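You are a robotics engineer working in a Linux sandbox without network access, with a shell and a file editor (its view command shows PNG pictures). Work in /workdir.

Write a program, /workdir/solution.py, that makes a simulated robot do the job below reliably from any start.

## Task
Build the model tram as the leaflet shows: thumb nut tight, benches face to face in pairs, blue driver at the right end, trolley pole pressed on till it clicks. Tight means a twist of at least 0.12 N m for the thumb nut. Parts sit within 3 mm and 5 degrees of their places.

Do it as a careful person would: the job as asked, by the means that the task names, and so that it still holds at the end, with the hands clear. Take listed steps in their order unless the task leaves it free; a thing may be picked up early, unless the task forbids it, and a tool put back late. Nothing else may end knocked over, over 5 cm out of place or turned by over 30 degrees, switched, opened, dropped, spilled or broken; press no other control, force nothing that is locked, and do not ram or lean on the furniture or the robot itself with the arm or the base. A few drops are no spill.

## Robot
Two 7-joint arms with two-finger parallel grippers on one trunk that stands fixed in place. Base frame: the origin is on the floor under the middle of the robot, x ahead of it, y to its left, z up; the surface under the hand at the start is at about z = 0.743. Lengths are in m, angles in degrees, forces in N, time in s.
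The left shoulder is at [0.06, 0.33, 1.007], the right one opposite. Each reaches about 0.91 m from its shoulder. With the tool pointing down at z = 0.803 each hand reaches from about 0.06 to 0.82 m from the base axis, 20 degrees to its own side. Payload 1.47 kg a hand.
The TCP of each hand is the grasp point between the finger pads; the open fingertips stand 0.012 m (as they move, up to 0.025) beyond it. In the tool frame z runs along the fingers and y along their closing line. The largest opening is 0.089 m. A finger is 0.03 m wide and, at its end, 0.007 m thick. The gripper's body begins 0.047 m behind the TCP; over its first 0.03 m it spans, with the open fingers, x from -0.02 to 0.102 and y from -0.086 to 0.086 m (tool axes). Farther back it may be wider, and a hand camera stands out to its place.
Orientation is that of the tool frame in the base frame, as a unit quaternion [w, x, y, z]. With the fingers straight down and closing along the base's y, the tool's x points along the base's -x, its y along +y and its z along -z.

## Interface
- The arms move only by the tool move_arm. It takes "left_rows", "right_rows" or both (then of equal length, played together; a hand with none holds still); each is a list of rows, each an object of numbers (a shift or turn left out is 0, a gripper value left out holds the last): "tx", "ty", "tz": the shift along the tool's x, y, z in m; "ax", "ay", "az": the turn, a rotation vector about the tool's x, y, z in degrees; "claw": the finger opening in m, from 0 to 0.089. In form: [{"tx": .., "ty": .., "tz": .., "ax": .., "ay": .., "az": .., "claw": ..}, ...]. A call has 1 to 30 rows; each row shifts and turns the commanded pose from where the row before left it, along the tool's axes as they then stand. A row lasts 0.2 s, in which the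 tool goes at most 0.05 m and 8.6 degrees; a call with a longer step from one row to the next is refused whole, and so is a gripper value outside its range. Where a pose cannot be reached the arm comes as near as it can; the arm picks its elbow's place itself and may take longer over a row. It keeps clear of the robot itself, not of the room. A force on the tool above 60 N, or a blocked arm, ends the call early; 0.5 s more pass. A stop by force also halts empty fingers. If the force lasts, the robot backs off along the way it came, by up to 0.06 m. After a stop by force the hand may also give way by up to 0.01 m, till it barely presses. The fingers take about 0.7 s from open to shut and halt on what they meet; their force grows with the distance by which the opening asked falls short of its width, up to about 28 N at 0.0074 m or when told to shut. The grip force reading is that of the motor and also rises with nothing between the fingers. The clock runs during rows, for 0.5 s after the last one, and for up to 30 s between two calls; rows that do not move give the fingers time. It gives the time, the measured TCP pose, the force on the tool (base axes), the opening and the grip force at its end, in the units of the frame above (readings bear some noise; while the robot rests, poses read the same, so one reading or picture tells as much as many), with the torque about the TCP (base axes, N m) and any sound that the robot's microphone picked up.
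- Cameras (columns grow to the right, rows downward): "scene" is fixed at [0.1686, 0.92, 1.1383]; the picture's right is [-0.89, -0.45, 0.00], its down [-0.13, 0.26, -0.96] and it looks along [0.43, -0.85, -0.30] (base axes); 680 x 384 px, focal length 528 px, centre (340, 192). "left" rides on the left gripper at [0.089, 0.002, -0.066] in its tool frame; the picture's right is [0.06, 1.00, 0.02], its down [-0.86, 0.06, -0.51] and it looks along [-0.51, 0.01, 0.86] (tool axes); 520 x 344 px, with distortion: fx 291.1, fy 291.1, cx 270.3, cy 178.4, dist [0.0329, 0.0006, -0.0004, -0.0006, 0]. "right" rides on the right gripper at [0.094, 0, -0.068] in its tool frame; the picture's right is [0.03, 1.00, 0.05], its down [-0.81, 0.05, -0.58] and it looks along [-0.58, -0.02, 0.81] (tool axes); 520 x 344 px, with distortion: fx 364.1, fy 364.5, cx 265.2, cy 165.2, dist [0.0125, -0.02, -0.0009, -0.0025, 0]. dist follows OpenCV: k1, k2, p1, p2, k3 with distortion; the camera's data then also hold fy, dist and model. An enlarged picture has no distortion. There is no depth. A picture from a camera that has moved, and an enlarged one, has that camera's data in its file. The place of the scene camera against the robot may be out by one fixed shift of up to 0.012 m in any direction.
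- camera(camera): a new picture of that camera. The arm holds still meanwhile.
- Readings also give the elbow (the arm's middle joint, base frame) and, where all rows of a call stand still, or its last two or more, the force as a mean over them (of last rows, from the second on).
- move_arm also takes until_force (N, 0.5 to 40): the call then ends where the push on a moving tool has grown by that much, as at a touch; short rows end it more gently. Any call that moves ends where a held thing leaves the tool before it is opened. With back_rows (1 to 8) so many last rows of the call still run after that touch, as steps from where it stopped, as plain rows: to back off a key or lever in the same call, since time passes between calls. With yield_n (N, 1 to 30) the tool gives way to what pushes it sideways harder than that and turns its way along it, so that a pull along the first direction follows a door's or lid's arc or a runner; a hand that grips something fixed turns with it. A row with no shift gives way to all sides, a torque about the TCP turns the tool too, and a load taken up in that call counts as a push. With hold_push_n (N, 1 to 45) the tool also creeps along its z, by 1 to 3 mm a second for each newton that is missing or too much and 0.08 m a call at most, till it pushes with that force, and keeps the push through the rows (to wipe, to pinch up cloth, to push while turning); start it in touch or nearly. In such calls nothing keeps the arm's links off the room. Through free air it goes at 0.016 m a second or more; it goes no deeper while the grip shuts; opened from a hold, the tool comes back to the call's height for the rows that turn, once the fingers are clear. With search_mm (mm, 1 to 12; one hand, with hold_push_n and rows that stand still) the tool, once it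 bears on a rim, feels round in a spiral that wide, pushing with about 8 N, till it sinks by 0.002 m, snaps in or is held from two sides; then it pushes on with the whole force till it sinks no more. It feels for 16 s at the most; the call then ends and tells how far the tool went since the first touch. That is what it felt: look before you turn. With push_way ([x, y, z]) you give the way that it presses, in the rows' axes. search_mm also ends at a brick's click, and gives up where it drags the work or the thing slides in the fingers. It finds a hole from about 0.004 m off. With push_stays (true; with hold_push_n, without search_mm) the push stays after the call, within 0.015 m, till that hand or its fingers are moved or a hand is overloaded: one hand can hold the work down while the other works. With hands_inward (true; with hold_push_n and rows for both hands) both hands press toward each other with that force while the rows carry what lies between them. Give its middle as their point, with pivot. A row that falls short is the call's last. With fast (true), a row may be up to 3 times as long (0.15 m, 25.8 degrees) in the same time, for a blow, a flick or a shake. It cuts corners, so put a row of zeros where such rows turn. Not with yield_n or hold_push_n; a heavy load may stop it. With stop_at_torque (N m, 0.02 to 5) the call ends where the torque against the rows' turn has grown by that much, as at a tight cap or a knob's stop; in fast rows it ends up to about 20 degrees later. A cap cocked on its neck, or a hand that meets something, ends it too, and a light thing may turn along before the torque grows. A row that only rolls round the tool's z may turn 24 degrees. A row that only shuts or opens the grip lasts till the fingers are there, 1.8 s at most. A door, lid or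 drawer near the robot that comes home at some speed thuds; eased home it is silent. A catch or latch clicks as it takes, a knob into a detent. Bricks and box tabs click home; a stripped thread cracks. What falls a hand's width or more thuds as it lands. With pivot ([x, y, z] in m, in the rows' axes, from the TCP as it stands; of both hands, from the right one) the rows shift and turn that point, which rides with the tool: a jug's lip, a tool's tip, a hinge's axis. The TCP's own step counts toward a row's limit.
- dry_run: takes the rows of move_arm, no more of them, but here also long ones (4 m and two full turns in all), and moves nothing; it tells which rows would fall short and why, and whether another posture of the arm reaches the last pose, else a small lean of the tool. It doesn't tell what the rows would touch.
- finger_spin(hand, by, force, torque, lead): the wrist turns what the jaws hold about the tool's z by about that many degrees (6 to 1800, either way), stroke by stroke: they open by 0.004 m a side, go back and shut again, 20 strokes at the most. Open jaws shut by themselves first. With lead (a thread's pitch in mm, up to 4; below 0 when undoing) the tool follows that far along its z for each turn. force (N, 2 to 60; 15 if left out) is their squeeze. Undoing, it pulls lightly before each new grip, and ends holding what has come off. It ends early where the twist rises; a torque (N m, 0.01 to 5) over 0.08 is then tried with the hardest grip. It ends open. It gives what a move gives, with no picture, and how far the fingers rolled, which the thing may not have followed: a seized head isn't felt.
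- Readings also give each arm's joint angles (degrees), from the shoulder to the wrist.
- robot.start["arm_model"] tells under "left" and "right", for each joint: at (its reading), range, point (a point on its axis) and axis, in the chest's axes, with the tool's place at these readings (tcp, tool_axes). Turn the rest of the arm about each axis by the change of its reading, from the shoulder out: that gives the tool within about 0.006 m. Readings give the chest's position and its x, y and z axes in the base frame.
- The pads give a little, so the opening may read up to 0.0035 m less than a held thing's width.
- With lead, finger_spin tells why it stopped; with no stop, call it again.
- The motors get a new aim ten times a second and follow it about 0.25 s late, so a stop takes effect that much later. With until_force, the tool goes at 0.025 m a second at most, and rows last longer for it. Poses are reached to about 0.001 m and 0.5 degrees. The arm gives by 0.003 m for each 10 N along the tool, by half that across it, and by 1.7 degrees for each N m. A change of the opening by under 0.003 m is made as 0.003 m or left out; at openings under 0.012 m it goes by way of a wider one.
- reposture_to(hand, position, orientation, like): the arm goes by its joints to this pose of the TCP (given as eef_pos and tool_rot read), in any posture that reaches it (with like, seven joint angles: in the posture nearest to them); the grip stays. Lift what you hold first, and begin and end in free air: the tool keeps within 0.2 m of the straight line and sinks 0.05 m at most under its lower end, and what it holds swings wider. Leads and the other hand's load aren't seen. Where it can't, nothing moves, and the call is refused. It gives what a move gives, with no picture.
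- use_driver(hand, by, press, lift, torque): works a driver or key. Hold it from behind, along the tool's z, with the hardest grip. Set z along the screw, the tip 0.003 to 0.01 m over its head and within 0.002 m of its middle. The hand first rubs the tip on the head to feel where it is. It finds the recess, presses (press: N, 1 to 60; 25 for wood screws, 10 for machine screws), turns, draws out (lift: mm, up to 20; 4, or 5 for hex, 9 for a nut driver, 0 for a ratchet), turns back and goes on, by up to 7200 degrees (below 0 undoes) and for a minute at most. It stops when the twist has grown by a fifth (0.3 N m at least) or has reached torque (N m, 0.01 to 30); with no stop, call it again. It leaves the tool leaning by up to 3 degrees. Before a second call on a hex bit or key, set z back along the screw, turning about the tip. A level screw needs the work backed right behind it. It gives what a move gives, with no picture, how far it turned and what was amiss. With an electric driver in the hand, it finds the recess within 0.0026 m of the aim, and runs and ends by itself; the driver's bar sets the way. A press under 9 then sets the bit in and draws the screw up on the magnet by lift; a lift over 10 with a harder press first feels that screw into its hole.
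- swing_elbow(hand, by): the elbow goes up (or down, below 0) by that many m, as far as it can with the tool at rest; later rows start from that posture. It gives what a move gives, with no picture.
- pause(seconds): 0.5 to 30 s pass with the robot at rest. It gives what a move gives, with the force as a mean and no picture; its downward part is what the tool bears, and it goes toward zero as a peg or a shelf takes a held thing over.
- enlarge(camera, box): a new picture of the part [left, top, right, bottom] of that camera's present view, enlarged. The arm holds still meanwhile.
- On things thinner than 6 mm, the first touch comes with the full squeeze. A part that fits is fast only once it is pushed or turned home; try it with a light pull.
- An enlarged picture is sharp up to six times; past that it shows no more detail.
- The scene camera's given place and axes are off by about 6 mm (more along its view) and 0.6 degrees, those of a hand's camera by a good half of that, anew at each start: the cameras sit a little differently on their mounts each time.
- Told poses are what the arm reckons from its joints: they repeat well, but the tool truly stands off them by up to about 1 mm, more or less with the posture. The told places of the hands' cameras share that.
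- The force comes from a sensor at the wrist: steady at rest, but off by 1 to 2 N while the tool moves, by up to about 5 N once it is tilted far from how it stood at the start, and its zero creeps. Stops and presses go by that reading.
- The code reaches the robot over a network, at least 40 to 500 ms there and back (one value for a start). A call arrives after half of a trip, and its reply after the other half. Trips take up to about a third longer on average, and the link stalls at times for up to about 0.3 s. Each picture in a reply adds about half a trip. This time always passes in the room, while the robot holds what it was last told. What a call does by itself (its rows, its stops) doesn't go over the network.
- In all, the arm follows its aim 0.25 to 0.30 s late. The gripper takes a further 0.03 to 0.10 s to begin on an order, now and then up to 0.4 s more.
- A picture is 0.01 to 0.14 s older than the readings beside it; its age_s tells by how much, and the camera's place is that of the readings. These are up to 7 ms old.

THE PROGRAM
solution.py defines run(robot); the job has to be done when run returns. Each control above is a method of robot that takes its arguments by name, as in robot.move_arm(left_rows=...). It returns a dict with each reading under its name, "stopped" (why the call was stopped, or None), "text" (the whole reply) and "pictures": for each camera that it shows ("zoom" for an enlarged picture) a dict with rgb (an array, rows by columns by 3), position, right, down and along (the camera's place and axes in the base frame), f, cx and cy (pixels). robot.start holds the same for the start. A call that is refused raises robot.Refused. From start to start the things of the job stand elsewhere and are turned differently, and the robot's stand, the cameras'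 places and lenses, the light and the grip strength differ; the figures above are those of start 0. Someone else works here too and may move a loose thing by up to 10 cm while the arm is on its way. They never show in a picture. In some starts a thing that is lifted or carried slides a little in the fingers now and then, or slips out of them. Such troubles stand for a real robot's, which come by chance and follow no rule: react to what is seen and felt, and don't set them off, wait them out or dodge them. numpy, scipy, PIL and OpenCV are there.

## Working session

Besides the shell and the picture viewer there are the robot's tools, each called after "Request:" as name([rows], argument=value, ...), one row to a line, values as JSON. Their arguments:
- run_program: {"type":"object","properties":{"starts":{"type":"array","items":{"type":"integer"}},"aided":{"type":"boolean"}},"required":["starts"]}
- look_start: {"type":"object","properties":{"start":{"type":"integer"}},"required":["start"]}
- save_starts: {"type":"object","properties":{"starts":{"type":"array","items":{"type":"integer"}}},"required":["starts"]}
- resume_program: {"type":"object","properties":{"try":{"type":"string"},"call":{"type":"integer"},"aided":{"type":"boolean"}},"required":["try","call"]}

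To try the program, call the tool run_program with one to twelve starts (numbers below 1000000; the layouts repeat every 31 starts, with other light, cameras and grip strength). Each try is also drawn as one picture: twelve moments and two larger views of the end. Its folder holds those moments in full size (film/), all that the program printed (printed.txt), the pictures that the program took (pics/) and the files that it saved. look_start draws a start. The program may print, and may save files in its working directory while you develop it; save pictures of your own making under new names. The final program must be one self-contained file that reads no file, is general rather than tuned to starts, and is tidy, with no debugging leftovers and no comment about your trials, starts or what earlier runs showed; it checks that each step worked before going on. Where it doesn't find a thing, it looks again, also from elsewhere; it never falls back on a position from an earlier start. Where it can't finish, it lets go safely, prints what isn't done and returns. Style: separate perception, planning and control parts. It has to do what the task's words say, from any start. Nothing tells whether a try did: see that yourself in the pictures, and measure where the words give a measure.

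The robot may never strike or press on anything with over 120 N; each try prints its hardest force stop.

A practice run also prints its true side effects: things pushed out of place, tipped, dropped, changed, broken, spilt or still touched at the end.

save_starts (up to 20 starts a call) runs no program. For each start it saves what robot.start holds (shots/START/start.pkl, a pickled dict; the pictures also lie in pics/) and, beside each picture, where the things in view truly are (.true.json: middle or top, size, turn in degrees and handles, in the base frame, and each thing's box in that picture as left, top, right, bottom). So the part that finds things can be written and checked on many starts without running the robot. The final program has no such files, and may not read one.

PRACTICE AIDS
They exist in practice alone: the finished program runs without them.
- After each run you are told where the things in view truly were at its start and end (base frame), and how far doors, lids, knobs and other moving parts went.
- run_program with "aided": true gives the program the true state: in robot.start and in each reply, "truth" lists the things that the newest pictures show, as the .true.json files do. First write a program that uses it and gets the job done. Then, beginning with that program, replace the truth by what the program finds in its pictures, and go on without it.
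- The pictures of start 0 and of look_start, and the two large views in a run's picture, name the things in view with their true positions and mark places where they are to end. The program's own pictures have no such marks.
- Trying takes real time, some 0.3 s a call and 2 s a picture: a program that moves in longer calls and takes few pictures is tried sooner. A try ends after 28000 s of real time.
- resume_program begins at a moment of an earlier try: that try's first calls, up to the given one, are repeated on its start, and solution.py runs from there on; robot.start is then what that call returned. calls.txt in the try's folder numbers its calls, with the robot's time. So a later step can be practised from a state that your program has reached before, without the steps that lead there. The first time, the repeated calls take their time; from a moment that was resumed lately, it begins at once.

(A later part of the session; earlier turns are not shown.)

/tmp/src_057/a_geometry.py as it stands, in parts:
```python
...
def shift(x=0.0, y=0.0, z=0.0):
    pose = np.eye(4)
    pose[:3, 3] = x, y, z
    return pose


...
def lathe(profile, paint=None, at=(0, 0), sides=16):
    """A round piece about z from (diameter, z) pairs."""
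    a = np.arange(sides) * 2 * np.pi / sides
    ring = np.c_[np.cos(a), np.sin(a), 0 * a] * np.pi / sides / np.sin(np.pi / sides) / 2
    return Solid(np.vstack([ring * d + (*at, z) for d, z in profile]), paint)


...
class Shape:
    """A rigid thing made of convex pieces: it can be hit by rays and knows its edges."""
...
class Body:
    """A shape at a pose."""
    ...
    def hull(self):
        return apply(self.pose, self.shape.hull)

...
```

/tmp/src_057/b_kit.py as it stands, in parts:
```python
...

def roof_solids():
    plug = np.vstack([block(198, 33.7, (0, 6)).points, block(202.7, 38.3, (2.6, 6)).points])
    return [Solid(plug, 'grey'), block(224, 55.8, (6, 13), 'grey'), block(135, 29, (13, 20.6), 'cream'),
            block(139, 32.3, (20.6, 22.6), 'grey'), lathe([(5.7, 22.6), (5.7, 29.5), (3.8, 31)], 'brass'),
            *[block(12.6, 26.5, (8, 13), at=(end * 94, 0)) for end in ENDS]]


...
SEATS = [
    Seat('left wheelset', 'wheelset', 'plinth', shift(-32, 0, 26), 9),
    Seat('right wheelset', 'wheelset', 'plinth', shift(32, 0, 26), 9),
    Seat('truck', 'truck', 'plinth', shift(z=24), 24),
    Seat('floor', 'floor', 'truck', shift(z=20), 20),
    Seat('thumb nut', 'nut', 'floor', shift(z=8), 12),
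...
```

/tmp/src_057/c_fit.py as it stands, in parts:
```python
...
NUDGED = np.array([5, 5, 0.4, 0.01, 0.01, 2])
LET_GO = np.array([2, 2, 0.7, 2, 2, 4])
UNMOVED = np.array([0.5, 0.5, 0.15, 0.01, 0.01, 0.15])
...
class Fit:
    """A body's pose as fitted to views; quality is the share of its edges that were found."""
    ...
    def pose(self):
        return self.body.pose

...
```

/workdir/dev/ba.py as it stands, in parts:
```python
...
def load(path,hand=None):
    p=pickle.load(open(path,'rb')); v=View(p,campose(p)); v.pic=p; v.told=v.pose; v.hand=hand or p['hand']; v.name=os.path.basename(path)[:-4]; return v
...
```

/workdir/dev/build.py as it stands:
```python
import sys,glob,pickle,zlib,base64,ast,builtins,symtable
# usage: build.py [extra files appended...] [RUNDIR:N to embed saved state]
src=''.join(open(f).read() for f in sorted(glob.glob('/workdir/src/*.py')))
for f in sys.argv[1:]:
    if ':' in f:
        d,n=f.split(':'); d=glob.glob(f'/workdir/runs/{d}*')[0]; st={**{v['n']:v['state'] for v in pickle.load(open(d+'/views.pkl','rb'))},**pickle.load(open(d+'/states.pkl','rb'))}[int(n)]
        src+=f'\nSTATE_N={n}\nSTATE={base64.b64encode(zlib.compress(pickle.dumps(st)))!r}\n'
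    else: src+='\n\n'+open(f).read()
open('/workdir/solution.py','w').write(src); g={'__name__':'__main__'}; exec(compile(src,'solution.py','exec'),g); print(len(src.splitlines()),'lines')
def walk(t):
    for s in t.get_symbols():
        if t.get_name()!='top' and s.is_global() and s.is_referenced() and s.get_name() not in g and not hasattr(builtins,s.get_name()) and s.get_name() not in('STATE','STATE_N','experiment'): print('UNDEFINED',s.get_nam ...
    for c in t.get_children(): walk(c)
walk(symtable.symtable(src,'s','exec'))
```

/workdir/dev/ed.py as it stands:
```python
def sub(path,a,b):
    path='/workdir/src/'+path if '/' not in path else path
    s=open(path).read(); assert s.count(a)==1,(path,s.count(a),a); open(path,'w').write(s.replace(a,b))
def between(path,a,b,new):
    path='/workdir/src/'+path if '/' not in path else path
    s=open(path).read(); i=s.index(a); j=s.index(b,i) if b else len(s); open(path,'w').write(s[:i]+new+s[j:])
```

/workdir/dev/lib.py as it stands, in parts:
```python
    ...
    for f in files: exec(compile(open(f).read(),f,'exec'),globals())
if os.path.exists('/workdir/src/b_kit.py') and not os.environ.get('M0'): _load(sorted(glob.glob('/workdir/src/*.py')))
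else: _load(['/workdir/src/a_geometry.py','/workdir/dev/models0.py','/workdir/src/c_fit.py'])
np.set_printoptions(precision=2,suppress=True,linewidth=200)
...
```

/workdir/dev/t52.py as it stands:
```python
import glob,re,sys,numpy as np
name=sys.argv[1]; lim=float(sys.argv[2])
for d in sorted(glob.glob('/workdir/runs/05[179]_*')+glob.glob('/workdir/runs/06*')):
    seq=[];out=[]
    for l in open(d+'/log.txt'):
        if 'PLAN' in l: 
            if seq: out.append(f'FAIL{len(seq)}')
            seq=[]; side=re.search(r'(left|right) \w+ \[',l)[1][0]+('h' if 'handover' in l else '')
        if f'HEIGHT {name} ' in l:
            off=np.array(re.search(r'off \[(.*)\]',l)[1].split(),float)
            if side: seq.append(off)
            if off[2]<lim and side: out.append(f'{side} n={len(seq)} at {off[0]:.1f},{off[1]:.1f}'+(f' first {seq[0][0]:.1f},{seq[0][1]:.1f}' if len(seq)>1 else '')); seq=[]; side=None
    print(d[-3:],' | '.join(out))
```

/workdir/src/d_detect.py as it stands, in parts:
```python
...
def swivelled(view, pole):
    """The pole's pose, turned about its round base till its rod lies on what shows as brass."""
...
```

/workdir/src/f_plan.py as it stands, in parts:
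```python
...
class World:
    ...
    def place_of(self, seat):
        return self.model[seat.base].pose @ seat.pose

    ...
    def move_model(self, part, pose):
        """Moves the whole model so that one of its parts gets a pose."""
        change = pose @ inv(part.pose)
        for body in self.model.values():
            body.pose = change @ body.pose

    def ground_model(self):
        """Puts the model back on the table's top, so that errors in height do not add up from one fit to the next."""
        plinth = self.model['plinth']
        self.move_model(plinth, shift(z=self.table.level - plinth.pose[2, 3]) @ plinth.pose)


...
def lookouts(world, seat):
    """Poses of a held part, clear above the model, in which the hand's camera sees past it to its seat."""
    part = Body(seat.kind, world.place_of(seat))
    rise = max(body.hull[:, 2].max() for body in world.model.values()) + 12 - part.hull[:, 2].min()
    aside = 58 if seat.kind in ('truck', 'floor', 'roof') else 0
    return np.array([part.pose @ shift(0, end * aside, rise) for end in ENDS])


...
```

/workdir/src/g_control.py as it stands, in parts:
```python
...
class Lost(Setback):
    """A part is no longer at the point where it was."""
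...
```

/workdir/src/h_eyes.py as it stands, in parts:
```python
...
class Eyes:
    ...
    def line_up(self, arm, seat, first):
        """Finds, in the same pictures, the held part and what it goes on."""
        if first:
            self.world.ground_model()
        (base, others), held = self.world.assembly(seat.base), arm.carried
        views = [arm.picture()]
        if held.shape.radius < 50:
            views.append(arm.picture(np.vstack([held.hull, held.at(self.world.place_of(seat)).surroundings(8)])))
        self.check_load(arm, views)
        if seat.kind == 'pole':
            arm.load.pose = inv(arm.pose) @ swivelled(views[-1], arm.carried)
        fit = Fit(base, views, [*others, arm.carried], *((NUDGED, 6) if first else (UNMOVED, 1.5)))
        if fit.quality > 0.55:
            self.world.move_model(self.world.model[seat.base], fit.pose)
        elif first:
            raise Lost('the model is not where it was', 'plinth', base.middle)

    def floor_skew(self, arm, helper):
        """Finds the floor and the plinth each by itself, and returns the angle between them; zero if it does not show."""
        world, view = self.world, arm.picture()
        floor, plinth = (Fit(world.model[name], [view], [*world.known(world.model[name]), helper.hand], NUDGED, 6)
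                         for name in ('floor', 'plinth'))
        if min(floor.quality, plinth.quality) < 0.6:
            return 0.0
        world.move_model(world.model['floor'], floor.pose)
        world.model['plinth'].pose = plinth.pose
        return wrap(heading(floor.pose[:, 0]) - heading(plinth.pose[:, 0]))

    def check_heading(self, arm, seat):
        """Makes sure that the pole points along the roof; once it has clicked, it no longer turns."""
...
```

View /workdir/dev/v/a.png

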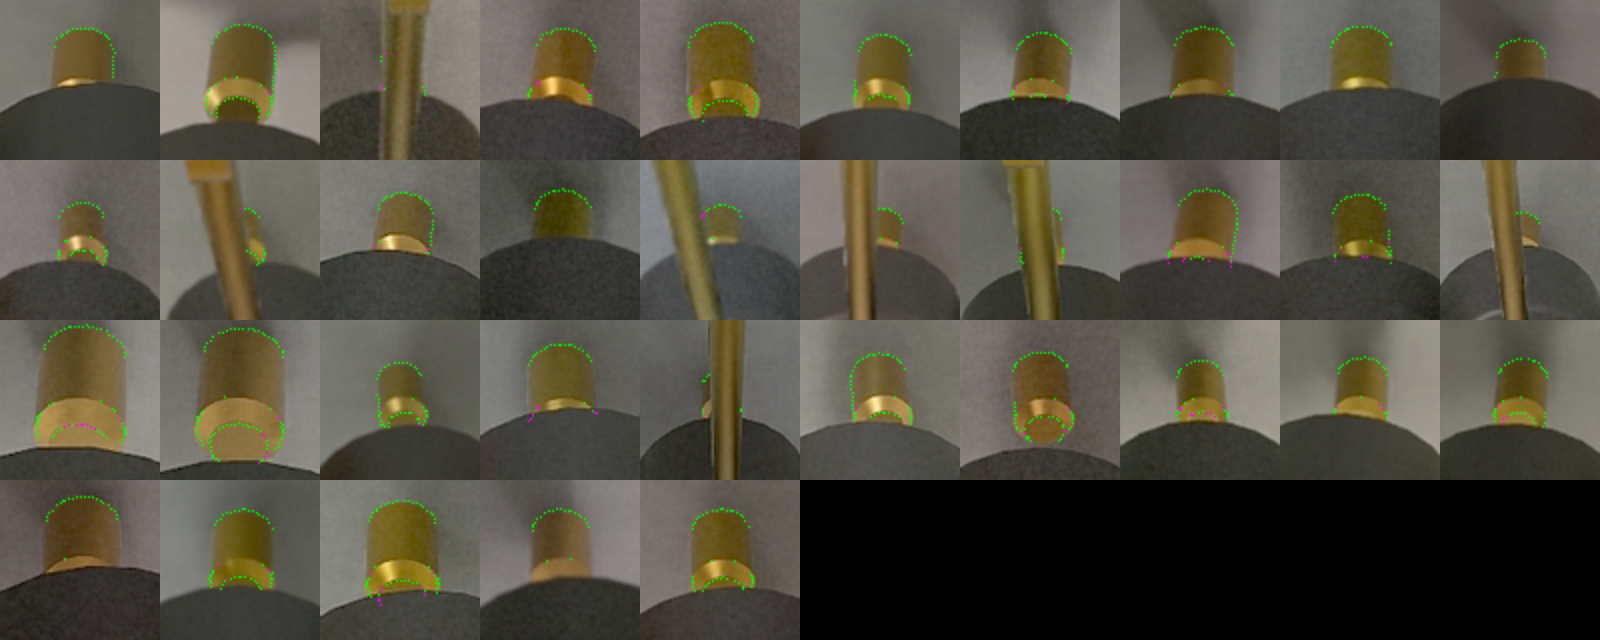

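```bash
cd /workdir/dev && cat > /tmp/e.py <<'E'
from ed import *
sub('b_kit.py','''def roof_solids():
''','''ROOF_PIN = lathe([(5.7, 22.6), (5.7, 29.5), (3.8, 31)], 'brass')


def roof_solids():
''')
sub('b_kit.py',"""'grey'), lathe([(5.7, 22.6), (5.7, 29.5), (3.8, 31)], 'brass'),""","""'grey'), ROOF_PIN,""")
sub('f_plan.py',"aside = 58 if seat.kind in ('truck', 'floor', 'roof') else 0","aside = {'truck': 58, 'floor': 58, 'roof': 58, 'pole': 9}.get(seat.kind, 0)")
sub('f_plan.py',"""for body in world.model.values()) + 12 - part.hull[:, 2].min()
""","""for body in world.model.values()) - part.hull[:, 2].min()
    rise += 20 if seat.kind == 'pole' else 12
""")
between('h_eyes.py',"""        if seat.kind == 'pole':
            arm.load.pose = inv(arm.pose) @ swivelled""",'    def floor_skew(','''        fit = Fit(base, views, [*others, arm.carried], *((NUDGED, 6) if first else (UNMOVED, 1.5)))
        if first and fit.quality < 0.55:
            raise Lost('the model is not where it was', 'plinth', base.middle)
        if first or fit.quality > 0.55 and seat.kind != 'pole':
            self.world.move_model(self.world.model[seat.base], fit.pose)
        if seat.kind == 'pole':
            arm.load.pose = inv(arm.pose) @ swivelled(views[-1], arm.carried)
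            self._find_pin(views[-1], arm.carried, 6 if first else 1)

    def _find_pin(self, view, pole, reach):
        """Shifts the model to where the roof's pin shows; the roof's grey edges are easily mistaken for shadows."""
        roof = self.world.model['roof']
        bare = Body('roof', roof.pose, Shape([solid for solid in roof.shape.solids if solid is not ROOF_PIN]))
        fit = Fit(Body('roof', roof.pose, Shape([ROOF_PIN])), [view], [bare, pole], SHIFTED, reach)
        if fit.quality > 0.7 and fit.count > 25:
            self.world.move_model(roof, fit.pose)

''')
sub('c_fit.py',"LET_GO =","SHIFTED = np.array([3, 3, 0.1, 0.01, 0.01, 0.01])\nLET_GO =")
E
python3 - < /tmp/e.py; for a in "truck 2.7" "floor 2.7"; do python3 t52.py $a | grep -E 'n=([2-9]|1[0-9])|FAIL' ; echo; done;  python3 t52.py "thumb nut" 8.9 | grep -E 'n=([2-9]|1[0-9])|FAIL'; grep -n "class Shape" -A12 ../src/a_geometry.py; ./lg.sh 059_start154 775 856 'settled|genexpr|inspect' 170 | cut -c1-150
```

```text
141 l n=3 at 0.1,-1.0 first 0.4,0.8
141 l n=6 at 0.9,-0.5 first 0.4,-0.5

146 l n=3 at 0.2,-0.7 first -0.1,-0.1
141 l n=3 at 0.4,-0.1 first 0.0,-0.4
148 l n=2 at 0.1,-0.1 first -0.2,-0.2

128 l n=2 at -0.2,0.6 first -0.1,0.2
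135 r n=2 at -0.2,0.4 first -0.1,-0.2
t94 r n=3 at 0.1,-0.8 first 0.4,-0.0
144 r n=5 at -0.3,-0.5 first -0.6,0.6
141 l n=3 at -0.1,-0.4 first 0.5,0.2
148 r n=3 at -0.1,-0.9 first -0.5,-0.2
152 l n=4 at 0.2,0.2 first -0.6,-0.5
145:class Shape:
146-    """A rigid thing made of convex pieces: it can be hit by rays and knows its edges."""
147-
148-    def __init__(self, solids):
149-        self.solids = solids = sorted(solids, key=lambda s: s.paint is None)
150-        self.paints = np.array([PAINT[s.paint] for s in solids if s.paint])
151-        self.groups = np.array([s.group for s in solids])
152-        planes, edges = zip(*[s.faces_and_edges() for s in solids])
153-        self.first = np.cumsum([0] + [len(p) for p in planes])
154-        offsets = np.cumsum([0] + [len(s.points) for s in solids])
155-        self.planes = np.vstack(planes)
156-        self.vertices = np.vstack([s.points for s in solids])
157-        self.edges = np.vstack([e + (v, v, f, f) for e, v, f in zip(edges, offsets, self.first)])
[775 1380s] INSPECTED 10 []
[775 1380s] PLAN roof left roof [744. 294. 753.] cost 0.0 w56 lean 0 up [-0. -0. 1.] seat
[780 1395s] fit _fit_or_forget roof q=0.91 n=608 [1.09 0.74 -0.27 0. -0. -0.04]
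[784 1403s] grasp 56.0/56 [0.39 0. 0.34 0. 0.16 0. ] [-0.6 -0.4 -0.5]
[789 1413s] fit check_load roof q=0.87 n=393 [-0.04 0.2 0.43 -0.21 -0.1 -0.11]
[789 1413s] fit check_load roof q=0.88 n=393 [-0.06 0.21 0.65 -0.5 0.03 -0.16]
[789 1413s] fit line_up floor q=0.74 n=358 [-0.57 -0.6 -1.89 -0. -0. -0.11]
[792 1417s] fit check_load roof q=0.91 n=385 [-0.18 0.1 -0.06 -0.14 0.18 -0.05]
[792 1417s] fit check_load roof q=0.91 n=383 [-0.18 0.09 -0.08 -0.28 0.16 -0.07]
[792 1417s] fit line_up floor q=0.00 n=0 [0. 0. 0. -0. -0. 0.]
[795 1424s] felt True 4.19 above goal; xy [-0.01 -0.37] F [-0.7 -0.2 0.2]
[795 1424s] HEIGHT roof -0.81 F [-0.7 -0.2 0.2] T [0.08 -0.1 0.03] off [-0.41 -0.02 -0.81]
[798 1427s] fit _is_seated floor q=0.00 n=0 [0. 0. 0. -0. -0. 0.]
[809 1445s] fit _is_seated floor q=0.69 n=127 [-0.02 1.53 -0.09 -0. 0. -0.27]
[809 1445s] SECOND LOOK roof False
[809 1445s] SETBACK the roof does not sit in its place 1
[816 1455s] note stray [555. 7. 768.] 5 [0. 0. 1.]
[827 1474s] PIN roof [581. 17. 817.] 73 (([580., 14., 849.]), ([0., -0., 1.])) 0.9
[827 1474s] note roof [580. 14. 849.] 95 [0. -0. 1.]
[855 1501s] INSPECTED 10 []
[855 1501s] PLAN roof left roof [580. 14. 849.] cost 12.9 w6.0 lean 0 up [0. -0. 1.] [740. 220. 738.] [0. 0. 1.] to 0
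```

```bash
cd /workdir/dev && cat > /tmp/e.py <<'E'
from ed import *
between('f_plan.py','    def ground_model(self):','\n\n@dataclass','''    def ground_model(self):
        """Puts all of the model at its true height, so that errors in that do not add up from one fit to the next."""
        def lift(part, z):
            part.pose = shift(z=z - part.pose[2, 3]) @ part.pose

        lift(self.model['plinth'], self.table.level)
        for seat in SEATS:
            if seat.name in self.model:
                lift(self.model[seat.name], self.place_of(seat)[2, 3])
''')
E
python3 - < /tmp/e.py; sed -n 300,345p ../src/b_kit.py; ./lg.sh 059_start148 785 800 'settled|genexpr|inspect' 170 | cut -c1-150;./lg.sh 059_start148 830 846 'settled|genexpr|inspect' 170 | cut -c1-150; ./lg.sh 059_start148 931 950 'settled|genexpr|inspect' 170 | cut -c1-150; K=0.75 python3 rv.py 059_start148 799 845 949 1240-1256; grep -n "def is_grip_usable" -A10 ../src/f_plan.py
```

```text
def slanted(entry, offsets=(0, 0), shares=(1, 1)):
    """A part's pose against its seat, with each leading edge moved outward and dipped by a share of its slant."""
    pose, corner = np.eye(4), np.zeros(3)
    for (edge, slant), offset, share in zip(entry, offsets, shares):
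        pose = shift(*offset * unit(edge)) @ pose @ turn(np.cross(Z, unit(edge)) * slant * share)
        corner = corner + edge
    return shift(*corner) @ pose @ shift(*-corner)


@dataclass(eq=False)
class Seat:
    """Where a part belongs: its pose on an earlier part, and how far it slides down into it."""
    name: str
    kind: str
    base: str
    pose: np.ndarray
    depth: float


def facing(x, y, z, way):
    return shift(x, y, z) @ turn(Z * (0 if way > 0 else 180))


# The leaflet's steps in their order; x runs to the right for one who reads the plinth's nameplate.
SEATS = [
    Seat('left wheelset', 'wheelset', 'plinth', shift(-32, 0, 26), 9),
    Seat('right wheelset', 'wheelset', 'plinth', shift(32, 0, 26), 9),
    Seat('truck', 'truck', 'plinth', shift(z=24), 24),
    Seat('floor', 'floor', 'truck', shift(z=20), 20),
    Seat('thumb nut', 'nut', 'floor', shift(z=8), 12),
    *[Seat(f'bench {number}', 'bench', 'floor', facing(x, 0, 3, way), 5)
      for number, (x, way) in enumerate(((-54, 1), (-24, -1), (24, 1), (54, -1)), 1)],
    Seat('driver', 'driver', 'floor', facing(74, 0, 3, 1), 5),
    Seat('passenger', 'passenger', 'floor', facing(-74, 0, 3, -1), 5),
    Seat('near side', 'side', 'floor', facing(0, -21, 3, 1), 5),
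    Seat('far side', 'side', 'floor', facing(0, 21, 3, -1), 5),
    Seat('right cab', 'cab', 'floor', facing(95, 0, 3, 1), 5),
    Seat('left cab', 'cab', 'floor', facing(-95, 0, 3, -1), 5),
    Seat('roof', 'roof', 'floor', shift(z=53), 6),
    Seat('right destination box', 'box', 'roof', shift(94, 0, 8), 5),
    Seat('left destination box', 'box', 'roof', shift(-94, 0, 8), 5),
    Seat('trolley pole', 'pole', 'roof', shift(z=22.6), 8.4),
]
[785 1391s] fit _fit_or_forget side q=0.79 n=950 [-0.78 1.27 -0.15 -0. -0. 0.15]
[785 1391s] mark side 0.8292465
[785 1391s] fit _read_mark side q=0.80 n=950 [0.07 -0.05 -0.13 -0. -0. -0.01]
[785 1391s] PLAN near side left side [610. 286. 762.] cost 0.0 w4 lean 0 up [0. 0. 1.] seat
[791 1404s] fit _fit_or_forget side q=0.86 n=404 [-1.05 -3.74 0. 0. -0. -0.05]
[795 1411s] grasp 3.9/4 [-0.53 0. 0.26 0. -0.16 0. ] [0.5 0. -0.3]
[799 1418s] fit check_load side q=0.78 n=243 [-0.14 0.26 -0.11 0.02 0.87 -0.2 ]
[799 1418s] fit check_load side q=0.92 n=230 [-1.66 0.19 -4.02 -0.17 -0.75 -0.09]
[799 1418s] fit line_up floor q=0.77 n=462 [-0.92 -2.06 -0.85 -0. 0. -0.12]
[799 1418s] SETBACK the near side slid too far in the fingers 1
[830 1481s] fit _fit_or_forget side q=0.72 n=986 [-0.29 0.88 -0.24 -0. -0. 0.03]
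[830 1481s] mark side 0.040264662
[830 1481s] fit _read_mark side q=0.73 n=985 [0.04 -0.08 -0.22 -0. -0. -0.01]
[830 1481s] PLAN near side left side [650. 430. 758.] cost 0.0 w4 lean 0 up [0. -0. 1.] seat
[835 1488s] fit _fit_or_forget side q=0.88 n=413 [4.99 1.97 -0.01 -0. -0. 0.01]
[839 1496s] grasp 3.9/4 [0.28 0. 0.25 0. 0. 0. ] [0.2 0.2 -0.1]
[845 1507s] fit check_load side q=0.75 n=245 [-0.01 0.39 -0.11 -0.06 0.53 -0.15]
[845 1507s] fit check_load side q=0.90 n=231 [-4.72 0.31 -3.78 -0.2 -0.96 -0.06]
[845 1507s] fit line_up floor q=0.78 n=458 [-0.72 -0.67 -0.89 -0. 0. -0.1 ]
[845 1507s] SETBACK the near side slid too far in the fingers 1
[931 1674s] fit _is_seated floor q=0.68 n=541 [0.51 0.48 -1.05 0. 0. -0.36]
[931 1674s] PLAN right cab right cab [645. -393. 759.] cost 0.0 w48 lean 0 up [0. 0. 1.] seat
[939 1687s] fit _fit_or_forget cab q=0.69 n=946 [-2.12 1.94 -0.2 0. -0. 0.34]
[943 1695s] grasp 48.0/48 [-0.18 0. 0.59 0. -0.25 0. ] [0.5 -0.4 0.5]
[949 1703s] fit check_load cab q=0.32 n=1667 [-1.31 -0.12 0.09 -0.09 -0.98 0.4 ]
[949 1703s] fit check_load cab q=0.38 n=1686 [0.83 -0.17 -2.18 0.53 -2.51 1.22]
[949 1703s] SETBACK the cab does not sit right in the fingers 1
```

View /workdir/dev/v/a.png

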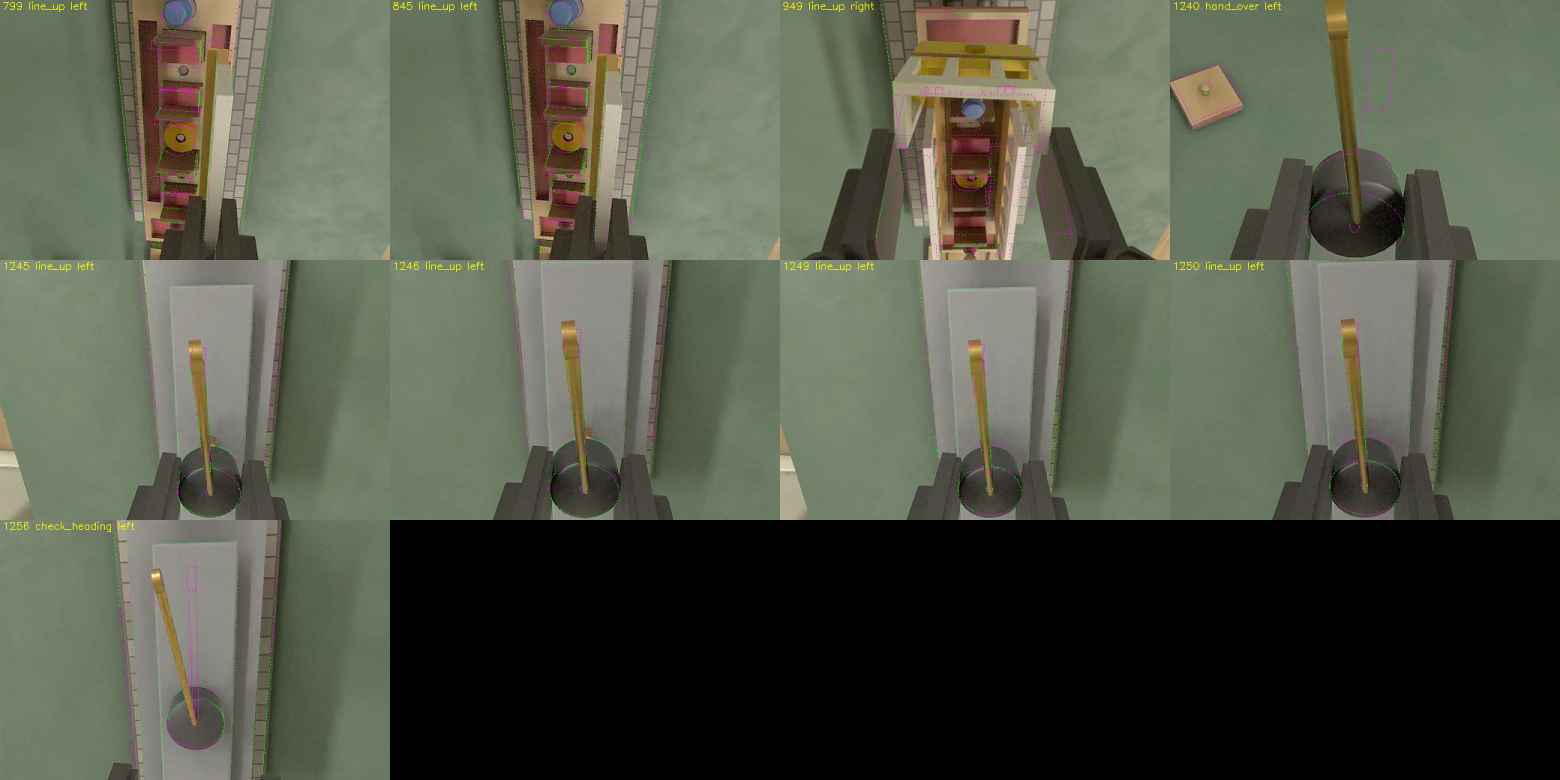

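```bash
cd /workdir && python3 dev/build.py dev/log.py && python3 -c "import solution; print('ok')" && wc -l solution.py src/*.py && ls
```

```text
3327 lines
ok
  3327 solution.py
   260 src/a_geometry.py
   342 src/b_kit.py
   254 src/c_fit.py
   383 src/d_detect.py
    98 src/d_fallen.py
   188 src/e_reach.py
   629 src/f_plan.py
   261 src/g_control.py
   342 src/h_eyes.py
   293 src/i_hands.py
   179 src/j_job.py
  6556 total
dev
pics
runs
shots
solution.py
src
start0
```

```bash
cd /workdir && cat src/j_job.py && cat dev/build.py && cat dev/log.py
```

```text
# ======================================================================================
# The job
# ======================================================================================

class Job:
    """Takes the leaflet's steps in their order, trying each again after a setback."""
    ROUGH_TABLE_LEVEL = 743.0

    def __init__(self, robot):
        self.robot, self.world = robot, World(Table(self.ROUGH_TABLE_LEVEL))
        self.rig = Rig(robot, self.world)
        self.eyes = Eyes(self.rig, self.world)
        self.hands = Hands(self.rig, self.eyes, self.world)
        self.failed, self.is_pole_fixed = [], False

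    def build(self):
        self.persist(self.look_around)
        self.persist(self.set_up_plinth)
        self.assemble()

    def assemble(self):
        for seat in SEATS:
            if seat.kind == 'roof':
                self.world.doubt_model()
            self.persist(functools.partial(self.advance, seat))
        self.persist(functools.partial(self.hands.press_on, SEATS[-1]), 5)
        self.is_pole_fixed = True
        self.world.doubt_model()
        self.persist(functools.partial(self.advance, SEATS[-1]))

    def persist(self, step, tries=40):
        """Repeats a step till it tells that it is done, clearing up after each setback."""
        self.failed, pending, dead_ends = [], [], 0
        for _ in range(tries):
            try:
                if pending:
                    self.recover(pending)
                    pending = []
                if step():
                    return
            except (Setback, self.robot.Refused) as setback:
                print('Setback:', setback)
                pending.append(setback)
                dead_ends += isinstance(setback, Stuck)
            if dead_ends > 2:
                break
        raise GiveUp('a step keeps failing')

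    def recover(self, setbacks):
        """Frees the hands, and looks at what may have changed."""
        first, world = setbacks[0], self.world
        lost = [(setback.kind, setback.point) for setback in setbacks if isinstance(setback, Lost)]
        unsure = [self.hands.put_away(self.rig.use(arm.side), len(setbacks) > 2) for arm in self.rig.arms.values() if arm.load]
        if len(setbacks) > 2 or isinstance(first, Changed):
            return
        if isinstance(first, Stuck):
            unsure += world.distrust(world.of_kind(first.kind))
        elif not lost:
            unsure += world.distrust([plan.body for plan, _ in self.failed[-1:] if plan.body in world.loose])
        if world.model:
            if any(norm((point - world.model['plinth'].middle)[:2]) < 220 for _, point in lost):
                world.doubt_model()
            self.eyes.find_model()
        for kind, point in lost + [(body.kind, body.middle) for body in unsure]:
            self.eyes.search(kind, point)

    def look_around(self):
        self.eyes.get_bearings()
        self.eyes.survey()
        return True

    def find(self, kind):
        """The loose parts of a kind."""
        if not self.world.of_kind(kind):
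            self.eyes.search_everywhere(kind)
        for rack in self.world.of_kind('rack'):
            self.eyes.examine(rack)
        if not self.world.of_kind(kind):
            raise Stuck(f'no {kind} can be found', kind)
        for body in self.world.of_kind(kind):
            self.eyes.examine(body)
        return self.world.of_kind(kind)

    def set_up_plinth(self):
        """One move toward having the plinth where both arms can build on it."""
        world, plinth = self.world, self.find('plinth')[0]
        if self.carry_out(plinth_moves(world, plinth)):
            return False
        world.loose.remove(plinth)
        world.model['plinth'], world.reserved = plinth, [plinth_area(plinth.pose)]
        return True

    def inspect(self):
        for part in self.eyes.inspect_model():
            self.eyes.search(part.kind, part.middle)
        return True

    def advance(self, last):
        """One move toward having all parts up to some seat built in; tells whether there was nothing left to do."""
        self.inspect()
        seat = next((seat for seat in SEATS[:SEATS.index(last) + 1] if seat.name not in self.world.model), None)
        if seat:
            self.work_on(seat)
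        return seat is None

    def work_on(self, seat):
        world = self.world
        for body in self.find(seat.kind):
            alikes = (body.at(body.pose @ likeness) for likeness in likenesses(seat.kind))
            if seat.kind not in LOOSE_HEIGHTS and any(sits_at(alike, world.place_of(seat)) for alike in alikes):
                world.loose.remove(body)
                return world.fill(seat)
        if self.is_pole_fixed and seat.kind != 'box':
            raise GiveUp(f'the {seat.name} is out of place, and the trolley pole does not come off again')
        for other in () if self.is_pole_fixed else obstructing(world, seat):
            world.loosen(other)
        if not self.carry_out(next_moves(world, seat), seat):
            raise Stuck(f'there is no way to get at the {seat.kind}', seat.kind)

    def failures(self, plan):
        return sum(old.side == plan.side and norm(gap(tool, plan.tool)) < 12 for old, tool in self.failed)

    def carry_out(self, plans, seat=None):
        """Follows the first plan whose grip has not failed twice, once its part has been looked at; tells if there is one."""
        plan = next((plan for plan in plans if self.failures(plan) < 2), None)
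        if plan and plan.body.examined:
            self.move(plan, seat)
        elif plan:
            self.eyes.examine(plan.body)
        return plan is not None

    def move(self, plan, seat):
        self.failed.append((plan, plan.tool))
        if plan.manner in ('pushing', 'dragging'):
            self.hands.slide(plan)
            self.eyes.search(plan.body.kind, plan.body.at(plan.goal).middle)
        elif plan.manner == 'drawing':
            self.hands.draw_model(plan)
        elif plan.manner == 'rough':
            self.eyes.search(plan.body.kind, self.hands.put_away(self.hands.take(plan)).middle)
        else:
            self.carry(plan, seat)
            self.failed.pop()

    def carry(self, plan, seat):
        arm = self.hands.take(plan)
        if plan.onward:
            arm, plan = self.hands.hand_over(arm, plan), plan.onward
        if plan.goal is None:
            self.hands.build_in(arm, seat, plan)
        else:
            self.hands.set_down(arm, plan)

    def finish(self):
        """Sets down what is still held, takes both hands clear and tells how the job stands."""
        for arm in sorted(self.rig.arms.values(), key=lambda arm: not arm.load):
            for attempt in range(4):
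                with contextlib.suppress(Setback, self.robot.Refused):
                    if arm.load:
                        self.hands.put_away(arm, attempt > 1)
                    self.rig.park(arm)
        for arm in self.rig.arms.values():
            with contextlib.suppress(Setback, self.robot.Refused):
                self.rig.reach(arm, arm.home)
        missing = [seat.name for seat in SEATS if seat.name not in self.world.model]
        if not self.is_pole_fixed:
            missing.append('pressing the trolley pole on')
        print('Not done: ' + ', '.join(missing) if missing else 'The tram is built.')


def run(robot):
    job = Job(robot)
    try:
        job.build()
    except GiveUp as reason:
        print('Giving up:', reason)
    job.finish()
import sys,glob,pickle,zlib,base64,ast,builtins,symtable
# usage: build.py [extra files appended...] [RUNDIR:N to embed saved state]
src=''.join(open(f).read() for f in sorted(glob.glob('/workdir/src/*.py')))
for f in sys.argv[1:]:
    if ':' in f:
        d,n=f.split(':'); d=glob.glob(f'/workdir/runs/{d}*')[0]; st={**{v['n']:v['state'] for v in pickle.load(open(d+'/views.pkl','rb'))},**pickle.load(open(d+'/states.pkl','rb'))}[int(n)]
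        src+=f'\nSTATE_N={n}\nSTATE={base64.b64encode(zlib.compress(pickle.dumps(st)))!r}\n'
    else: src+='\n\n'+open(f).read()
open('/workdir/solution.py','w').write(src); g={'__name__':'__main__'}; exec(compile(src,'solution.py','exec'),g); print(len(src.splitlines()),'lines')
def walk(t):
    for s in t.get_symbols():
        if t.get_name()!='top' and s.is_global() and s.is_referenced() and s.get_name() not in g and not hasattr(builtins,s.get_name()) and s.get_name() not in('STATE','STATE_N','experiment'): print('UNDEFINED',s.get_name(),'in',t.get_name())
    for c in t.get_children(): walk(c)
walk(symtable.symtable(src,'s','exec'))


# ---------------- dev logging ----------------
import pickle, time, traceback, sys, base64, zlib
np.set_printoptions(precision=2,suppress=True,linewidth=220)
_L={'n':0,'t':0,'views':[],'truth':{}}
def log(*a): print(f"[{_L['n']} {_L['t']:.0f}s]",*a,file=_L['f'],flush=True)
class Proxy:
    def __init__(s,r): s._r=r; s.start=r.start; s.Refused=r.Refused
    def __getattr__(s,name):
        def call(**k):
            _L['n']+=1
            try: r=getattr(s._r,name)(**k)
            except s.Refused as e: log('REFUSED',name,e); raise
            _L['t']=r.get('time_s',_L['t']); tr=r.get('truth'); _L['last']=r
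            if tr: _L['truth']=tr; _L['truths'].append((_L['n'],tr))
            std=('time_s','left_','right_','chest','truth','left joints allow','right joints allow')
            extra=[l for l in r['text'].splitlines() if l.strip() and not l.startswith(std)]
            if name in('finger_spin',) or name=='dry_run' and 'every row is in reach' not in r['text'] or name=='move_arm' and (r['stopped'] and 'until_force' not in k and 'stop_at_torque' not in k or any(w in ' '.join(extra) for w in ('heard','reach','left the','leant','search','slid'))): log('   <',name,' | '.join(extra)[:420])
            if name=='reposture_to': log('   reposture',k['hand'],np.round(k['like']),'from',_L['job'].rig.arms[k['hand']].joints.round(),'to',np.round(r[k['hand']+'_joint angles']),'miss',1000*(np.array(r[k['hand']+'_eef_pos'])-k['position']),extra)
            if 'right_elbow' in r: _L['elbow']=min(_L.get('elbow',0),r['right_elbow'][1])
            if 'hold_push_n' in k: log('   < pushed',k['hold_push_n'],*[(r[s+'_ft_force'],r[s+'_eef_pos'][2]) for s in SIDES if s+'_rows' in k])
            return r
        return call
def _wrap(cls,name,before=None,after=None):
    old=getattr(cls,name)
    def new(*a,**k):
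        if before: before(*a,**k)
        r=old(*a,**k)
        if after: after(r,*a,**k)
        return r
    setattr(cls,name,new)
def _pack(b): return b and (b.kind,b.pose,None if b.shape is SHAPES.get(b.kind) else [(s.points,s.paint) for s in b.shape.solids],b.examined)
def _unpack(p):
    if not p: return None
    b=Body(p[0],p[1],p[2] and Shape([Solid(*s) for s in p[2]])); b.examined=p[3]; return b
def _state(job):
    w=job.world; t=w.table
    return dict(loose=[_pack(b) for b in w.loose],model={k:_pack(b) for k,b in w.model.items()},reserved=[_pack(b) for b in w.reserved],table=(t.level,t.frame,t.low,t.high,_pack(t.leaflet)),
      arms={s:dict(aim=a.aim,correction=a.correction,green=a.green,load=_pack(a.load),width=a.width) for s,a in job.rig.arms.items()})
def _restore(job,st):
    w=job.world; t=w.table; w.loose=[_unpack(p) for p in st['loose']]; w.model={k:_unpack(p) for k,p in st['model'].items()}; w.reserved=[_unpack(p) for p in st['reserved']]
    t.level,t.frame,t.low,t.high,l=st['table']; t.leaflet=_unpack(l)
    for s,d in st['arms'].items(): job.rig.arms[s].home=shift(400,160*SIDES[s],1060)@DOWN; job.rig.arms[s].__dict__.update(d); job.rig.arms[s].load=_unpack(d['load'])
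def _pic(v,a,*_):
    v.n=_L['n']; _L['views'].append(dict(n=v.n,side=a.side,f=v.f,cx=v.centre[0]+.5,cy=v.centre[1]+.5,pose=v.pose,tool=a.pose,opening=a.opening,green=v.green,tag=sys._getframe(2).f_code.co_name,state=_state(_L['job']),truth=_L['truth']))
_wrap(Arm,'picture',after=_pic)
def _fit(r,f,body,views,*a,**k):
    who=sys._getframe(2).f_code.co_name
    if who!='__init__':
        g=gap(f.pose,body.pose,body.shape.middle); log(f'    fit {who} {body.kind} q={f.quality:.2f} n={f.count}',f.axes.T@g)
_wrap(Fit,'__init__',after=_fit)
_wrap(World,'note',before=lambda w,b: log('    note',b.kind,b.middle.round(),round(heading(b.pose[:,0])),b.pose[2,:3]))
_wrap(Job,'__init__',after=lambda r,j,*a: _L.update(job=j))
_wrap(Job,'move',before=lambda j,p,seat=None: p and log('PLAN',seat and seat.name,p.side,p.body.kind,p.body.middle.round(),f'cost {p.cost:.1f} w{p.width} lean {angle_between((p.body.pose@p.grip)[:3,2],-Z):.0f}','up',p.body.pose[2,:3].round(1),p.manner.upper() if p.manner!='exact' else 'seat' if p.goal is None else f'handover {p.goal[:3,3].round()}' if p.onward else f'{p.goal[:3,3].round()} {p.goal[2,:3].round(1)} to {angle_between((p.goal@p.grip)[:3,2],-Z):.0f}'))
_wrap(Job,'recover',before=lambda j,s: log('SETBACK',s[-1],len(s)))
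_wrap(Job,'advance',before=lambda j,s: _L['states'].__setitem__(_L['n'],_state(j)))
_wrap(Hands,'_height',after=lambda r,h,a,s: log(f'  HEIGHT {s.name} {r:.2f} F',a.force,'T',a.torque,'off',apply(inv(h.world.place_of(s)),a.carried.pose[:3,3])))
_wrap(Hands,'_grasp',after=lambda r,h,a,p: log(f'  grasp {a.opening:.1f}/{p.width}',gap(a.load.pose,inv(p.grip)),a.force))
_wrap(Arm,'settle',after=lambda r,a,g,t=3: t>1 and log('    settled',gap(a.pose,g),'offset',a.offset))
_wrap(Eyes,'_calibrate',after=lambda r,e,a,f: log('CAL',a.side,round(r,2),gap(a.correction,np.eye(4))))
_wrap(Table,'outline',after=lambda r,T: log('TABLE',round(heading(T.frame[:,0]),1),T.frame[:2,3],T.low,T.high,T.leaflet and T.leaflet.middle))
_wrap(Arm,'twist',before=lambda a,*_,**k: setattr(a,'_f',a.force),after=lambda r,a,an,*_,**k: (k or an==4) and log('    spun',a.pose[:3,3],round(a.opening,1),a._f,a.force,a.torque,a.roll,a.stopped and a.stopped[:17],_L['last'][OTHER[a.side]+'_ft_force']))
_wrap(Arm,'feel',after=lambda r,a,g,s,f=4: a.load and s<2 and log('    felt',r,f'{a.pose[2,3]-g[2,3]:.2f} above goal; xy',(a.pose-g)[:2,3],'F',a.force))
_wrap(Hands,'_slip_in',after=lambda r,h,a,s,e,l,_: log('    slipped in: F',a.force,'at',apply(inv(h.world.place_of(s)),a.carried.pose[:3,3])))
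_wrap(Eyes,'_pin_down',after=lambda r,e,k,s,sp,kn=None: (log('  PIN',k,s.round(),round(sp),r and (r.middle.round(),r.pose[2,:3].round(2)),round(_L.get('score',0),2)),_L['pins'].append(([v['n'] for v in _L['views'][-3:]],k,s,sp,[_pack(b) for b in e.world.known(kn)],_pack(r)))))
_wrap(Sighting,'__init__',after=lambda r,s,*a,**k: _L.update(score=s.score))
_wrap(Eyes,'inspect_model',before=lambda e:_L.update(insp=len(e.world.unchecked)),after=lambda r,e: _L['insp'] and log('INSPECTED',_L['insp'],[b.kind for b in r]))
_wrap(Eyes,'_is_seated_after_all',after=lambda r,e,s: log('SECOND LOOK',s.name,r))
_wrap(Hands,'_feel_rim',before=lambda h,a,s:_L.update(lp=a.load.pose),after=lambda r,h,a,s: log('RIM',s.name,gap(a.load.pose,_L['lp'])[:3]))
_wrap(World,'loosen',before=lambda w,s: log('LOOSEN',s.name))
_wrap(Eyes,'floor_skew',after=lambda r,*a: log(f'SKEW {r:.2f}'))
_ms=mark_strength
def mark_strength(*a):
    r=_ms(*a); log('    mark',a[1].kind,r); return r
_sw=swivelled
def swivelled(v,p):
    r=_sw(v,p); log('    swivel',gap(r,p.pose)[5],'to place',gap(r,_L['job'].world.place_of(SEATS[-1]))[5]); return r
_run=run
def run(robot):
    _L.update(f=open('log.txt','w'),states={},n=0,views=[],truths=[],pins=[]); t0=time.time()
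    try:
        if 'STATE' in globals():
            _L['n']=STATE_N; job=Job(Proxy(robot)); _restore(job,pickle.loads(zlib.decompress(base64.b64decode(STATE))))
            if 'experiment' in globals(): experiment(job)
            else:
                try:
                    job.assemble()
                except GiveUp as e: print('Giving up',e)
                job.finish()
        else: _run(Proxy(robot))
    except Exception:
        log(traceback.format_exc()); print(traceback.format_exc()[-1200:])
    finally:
        log('END real',round(time.time()-t0),'cpu',round(time.process_time()),'elbow',_L.get('elbow'),'MB',__import__('resource').getrusage(0).ru_maxrss>>10)
        pickle.dump(_L['views'],open('views.pkl','wb')); pickle.dump(_L['states'],open('states.pkl','wb')); pickle.dump(_L['pins'],open('pins.pkl','wb'))
```

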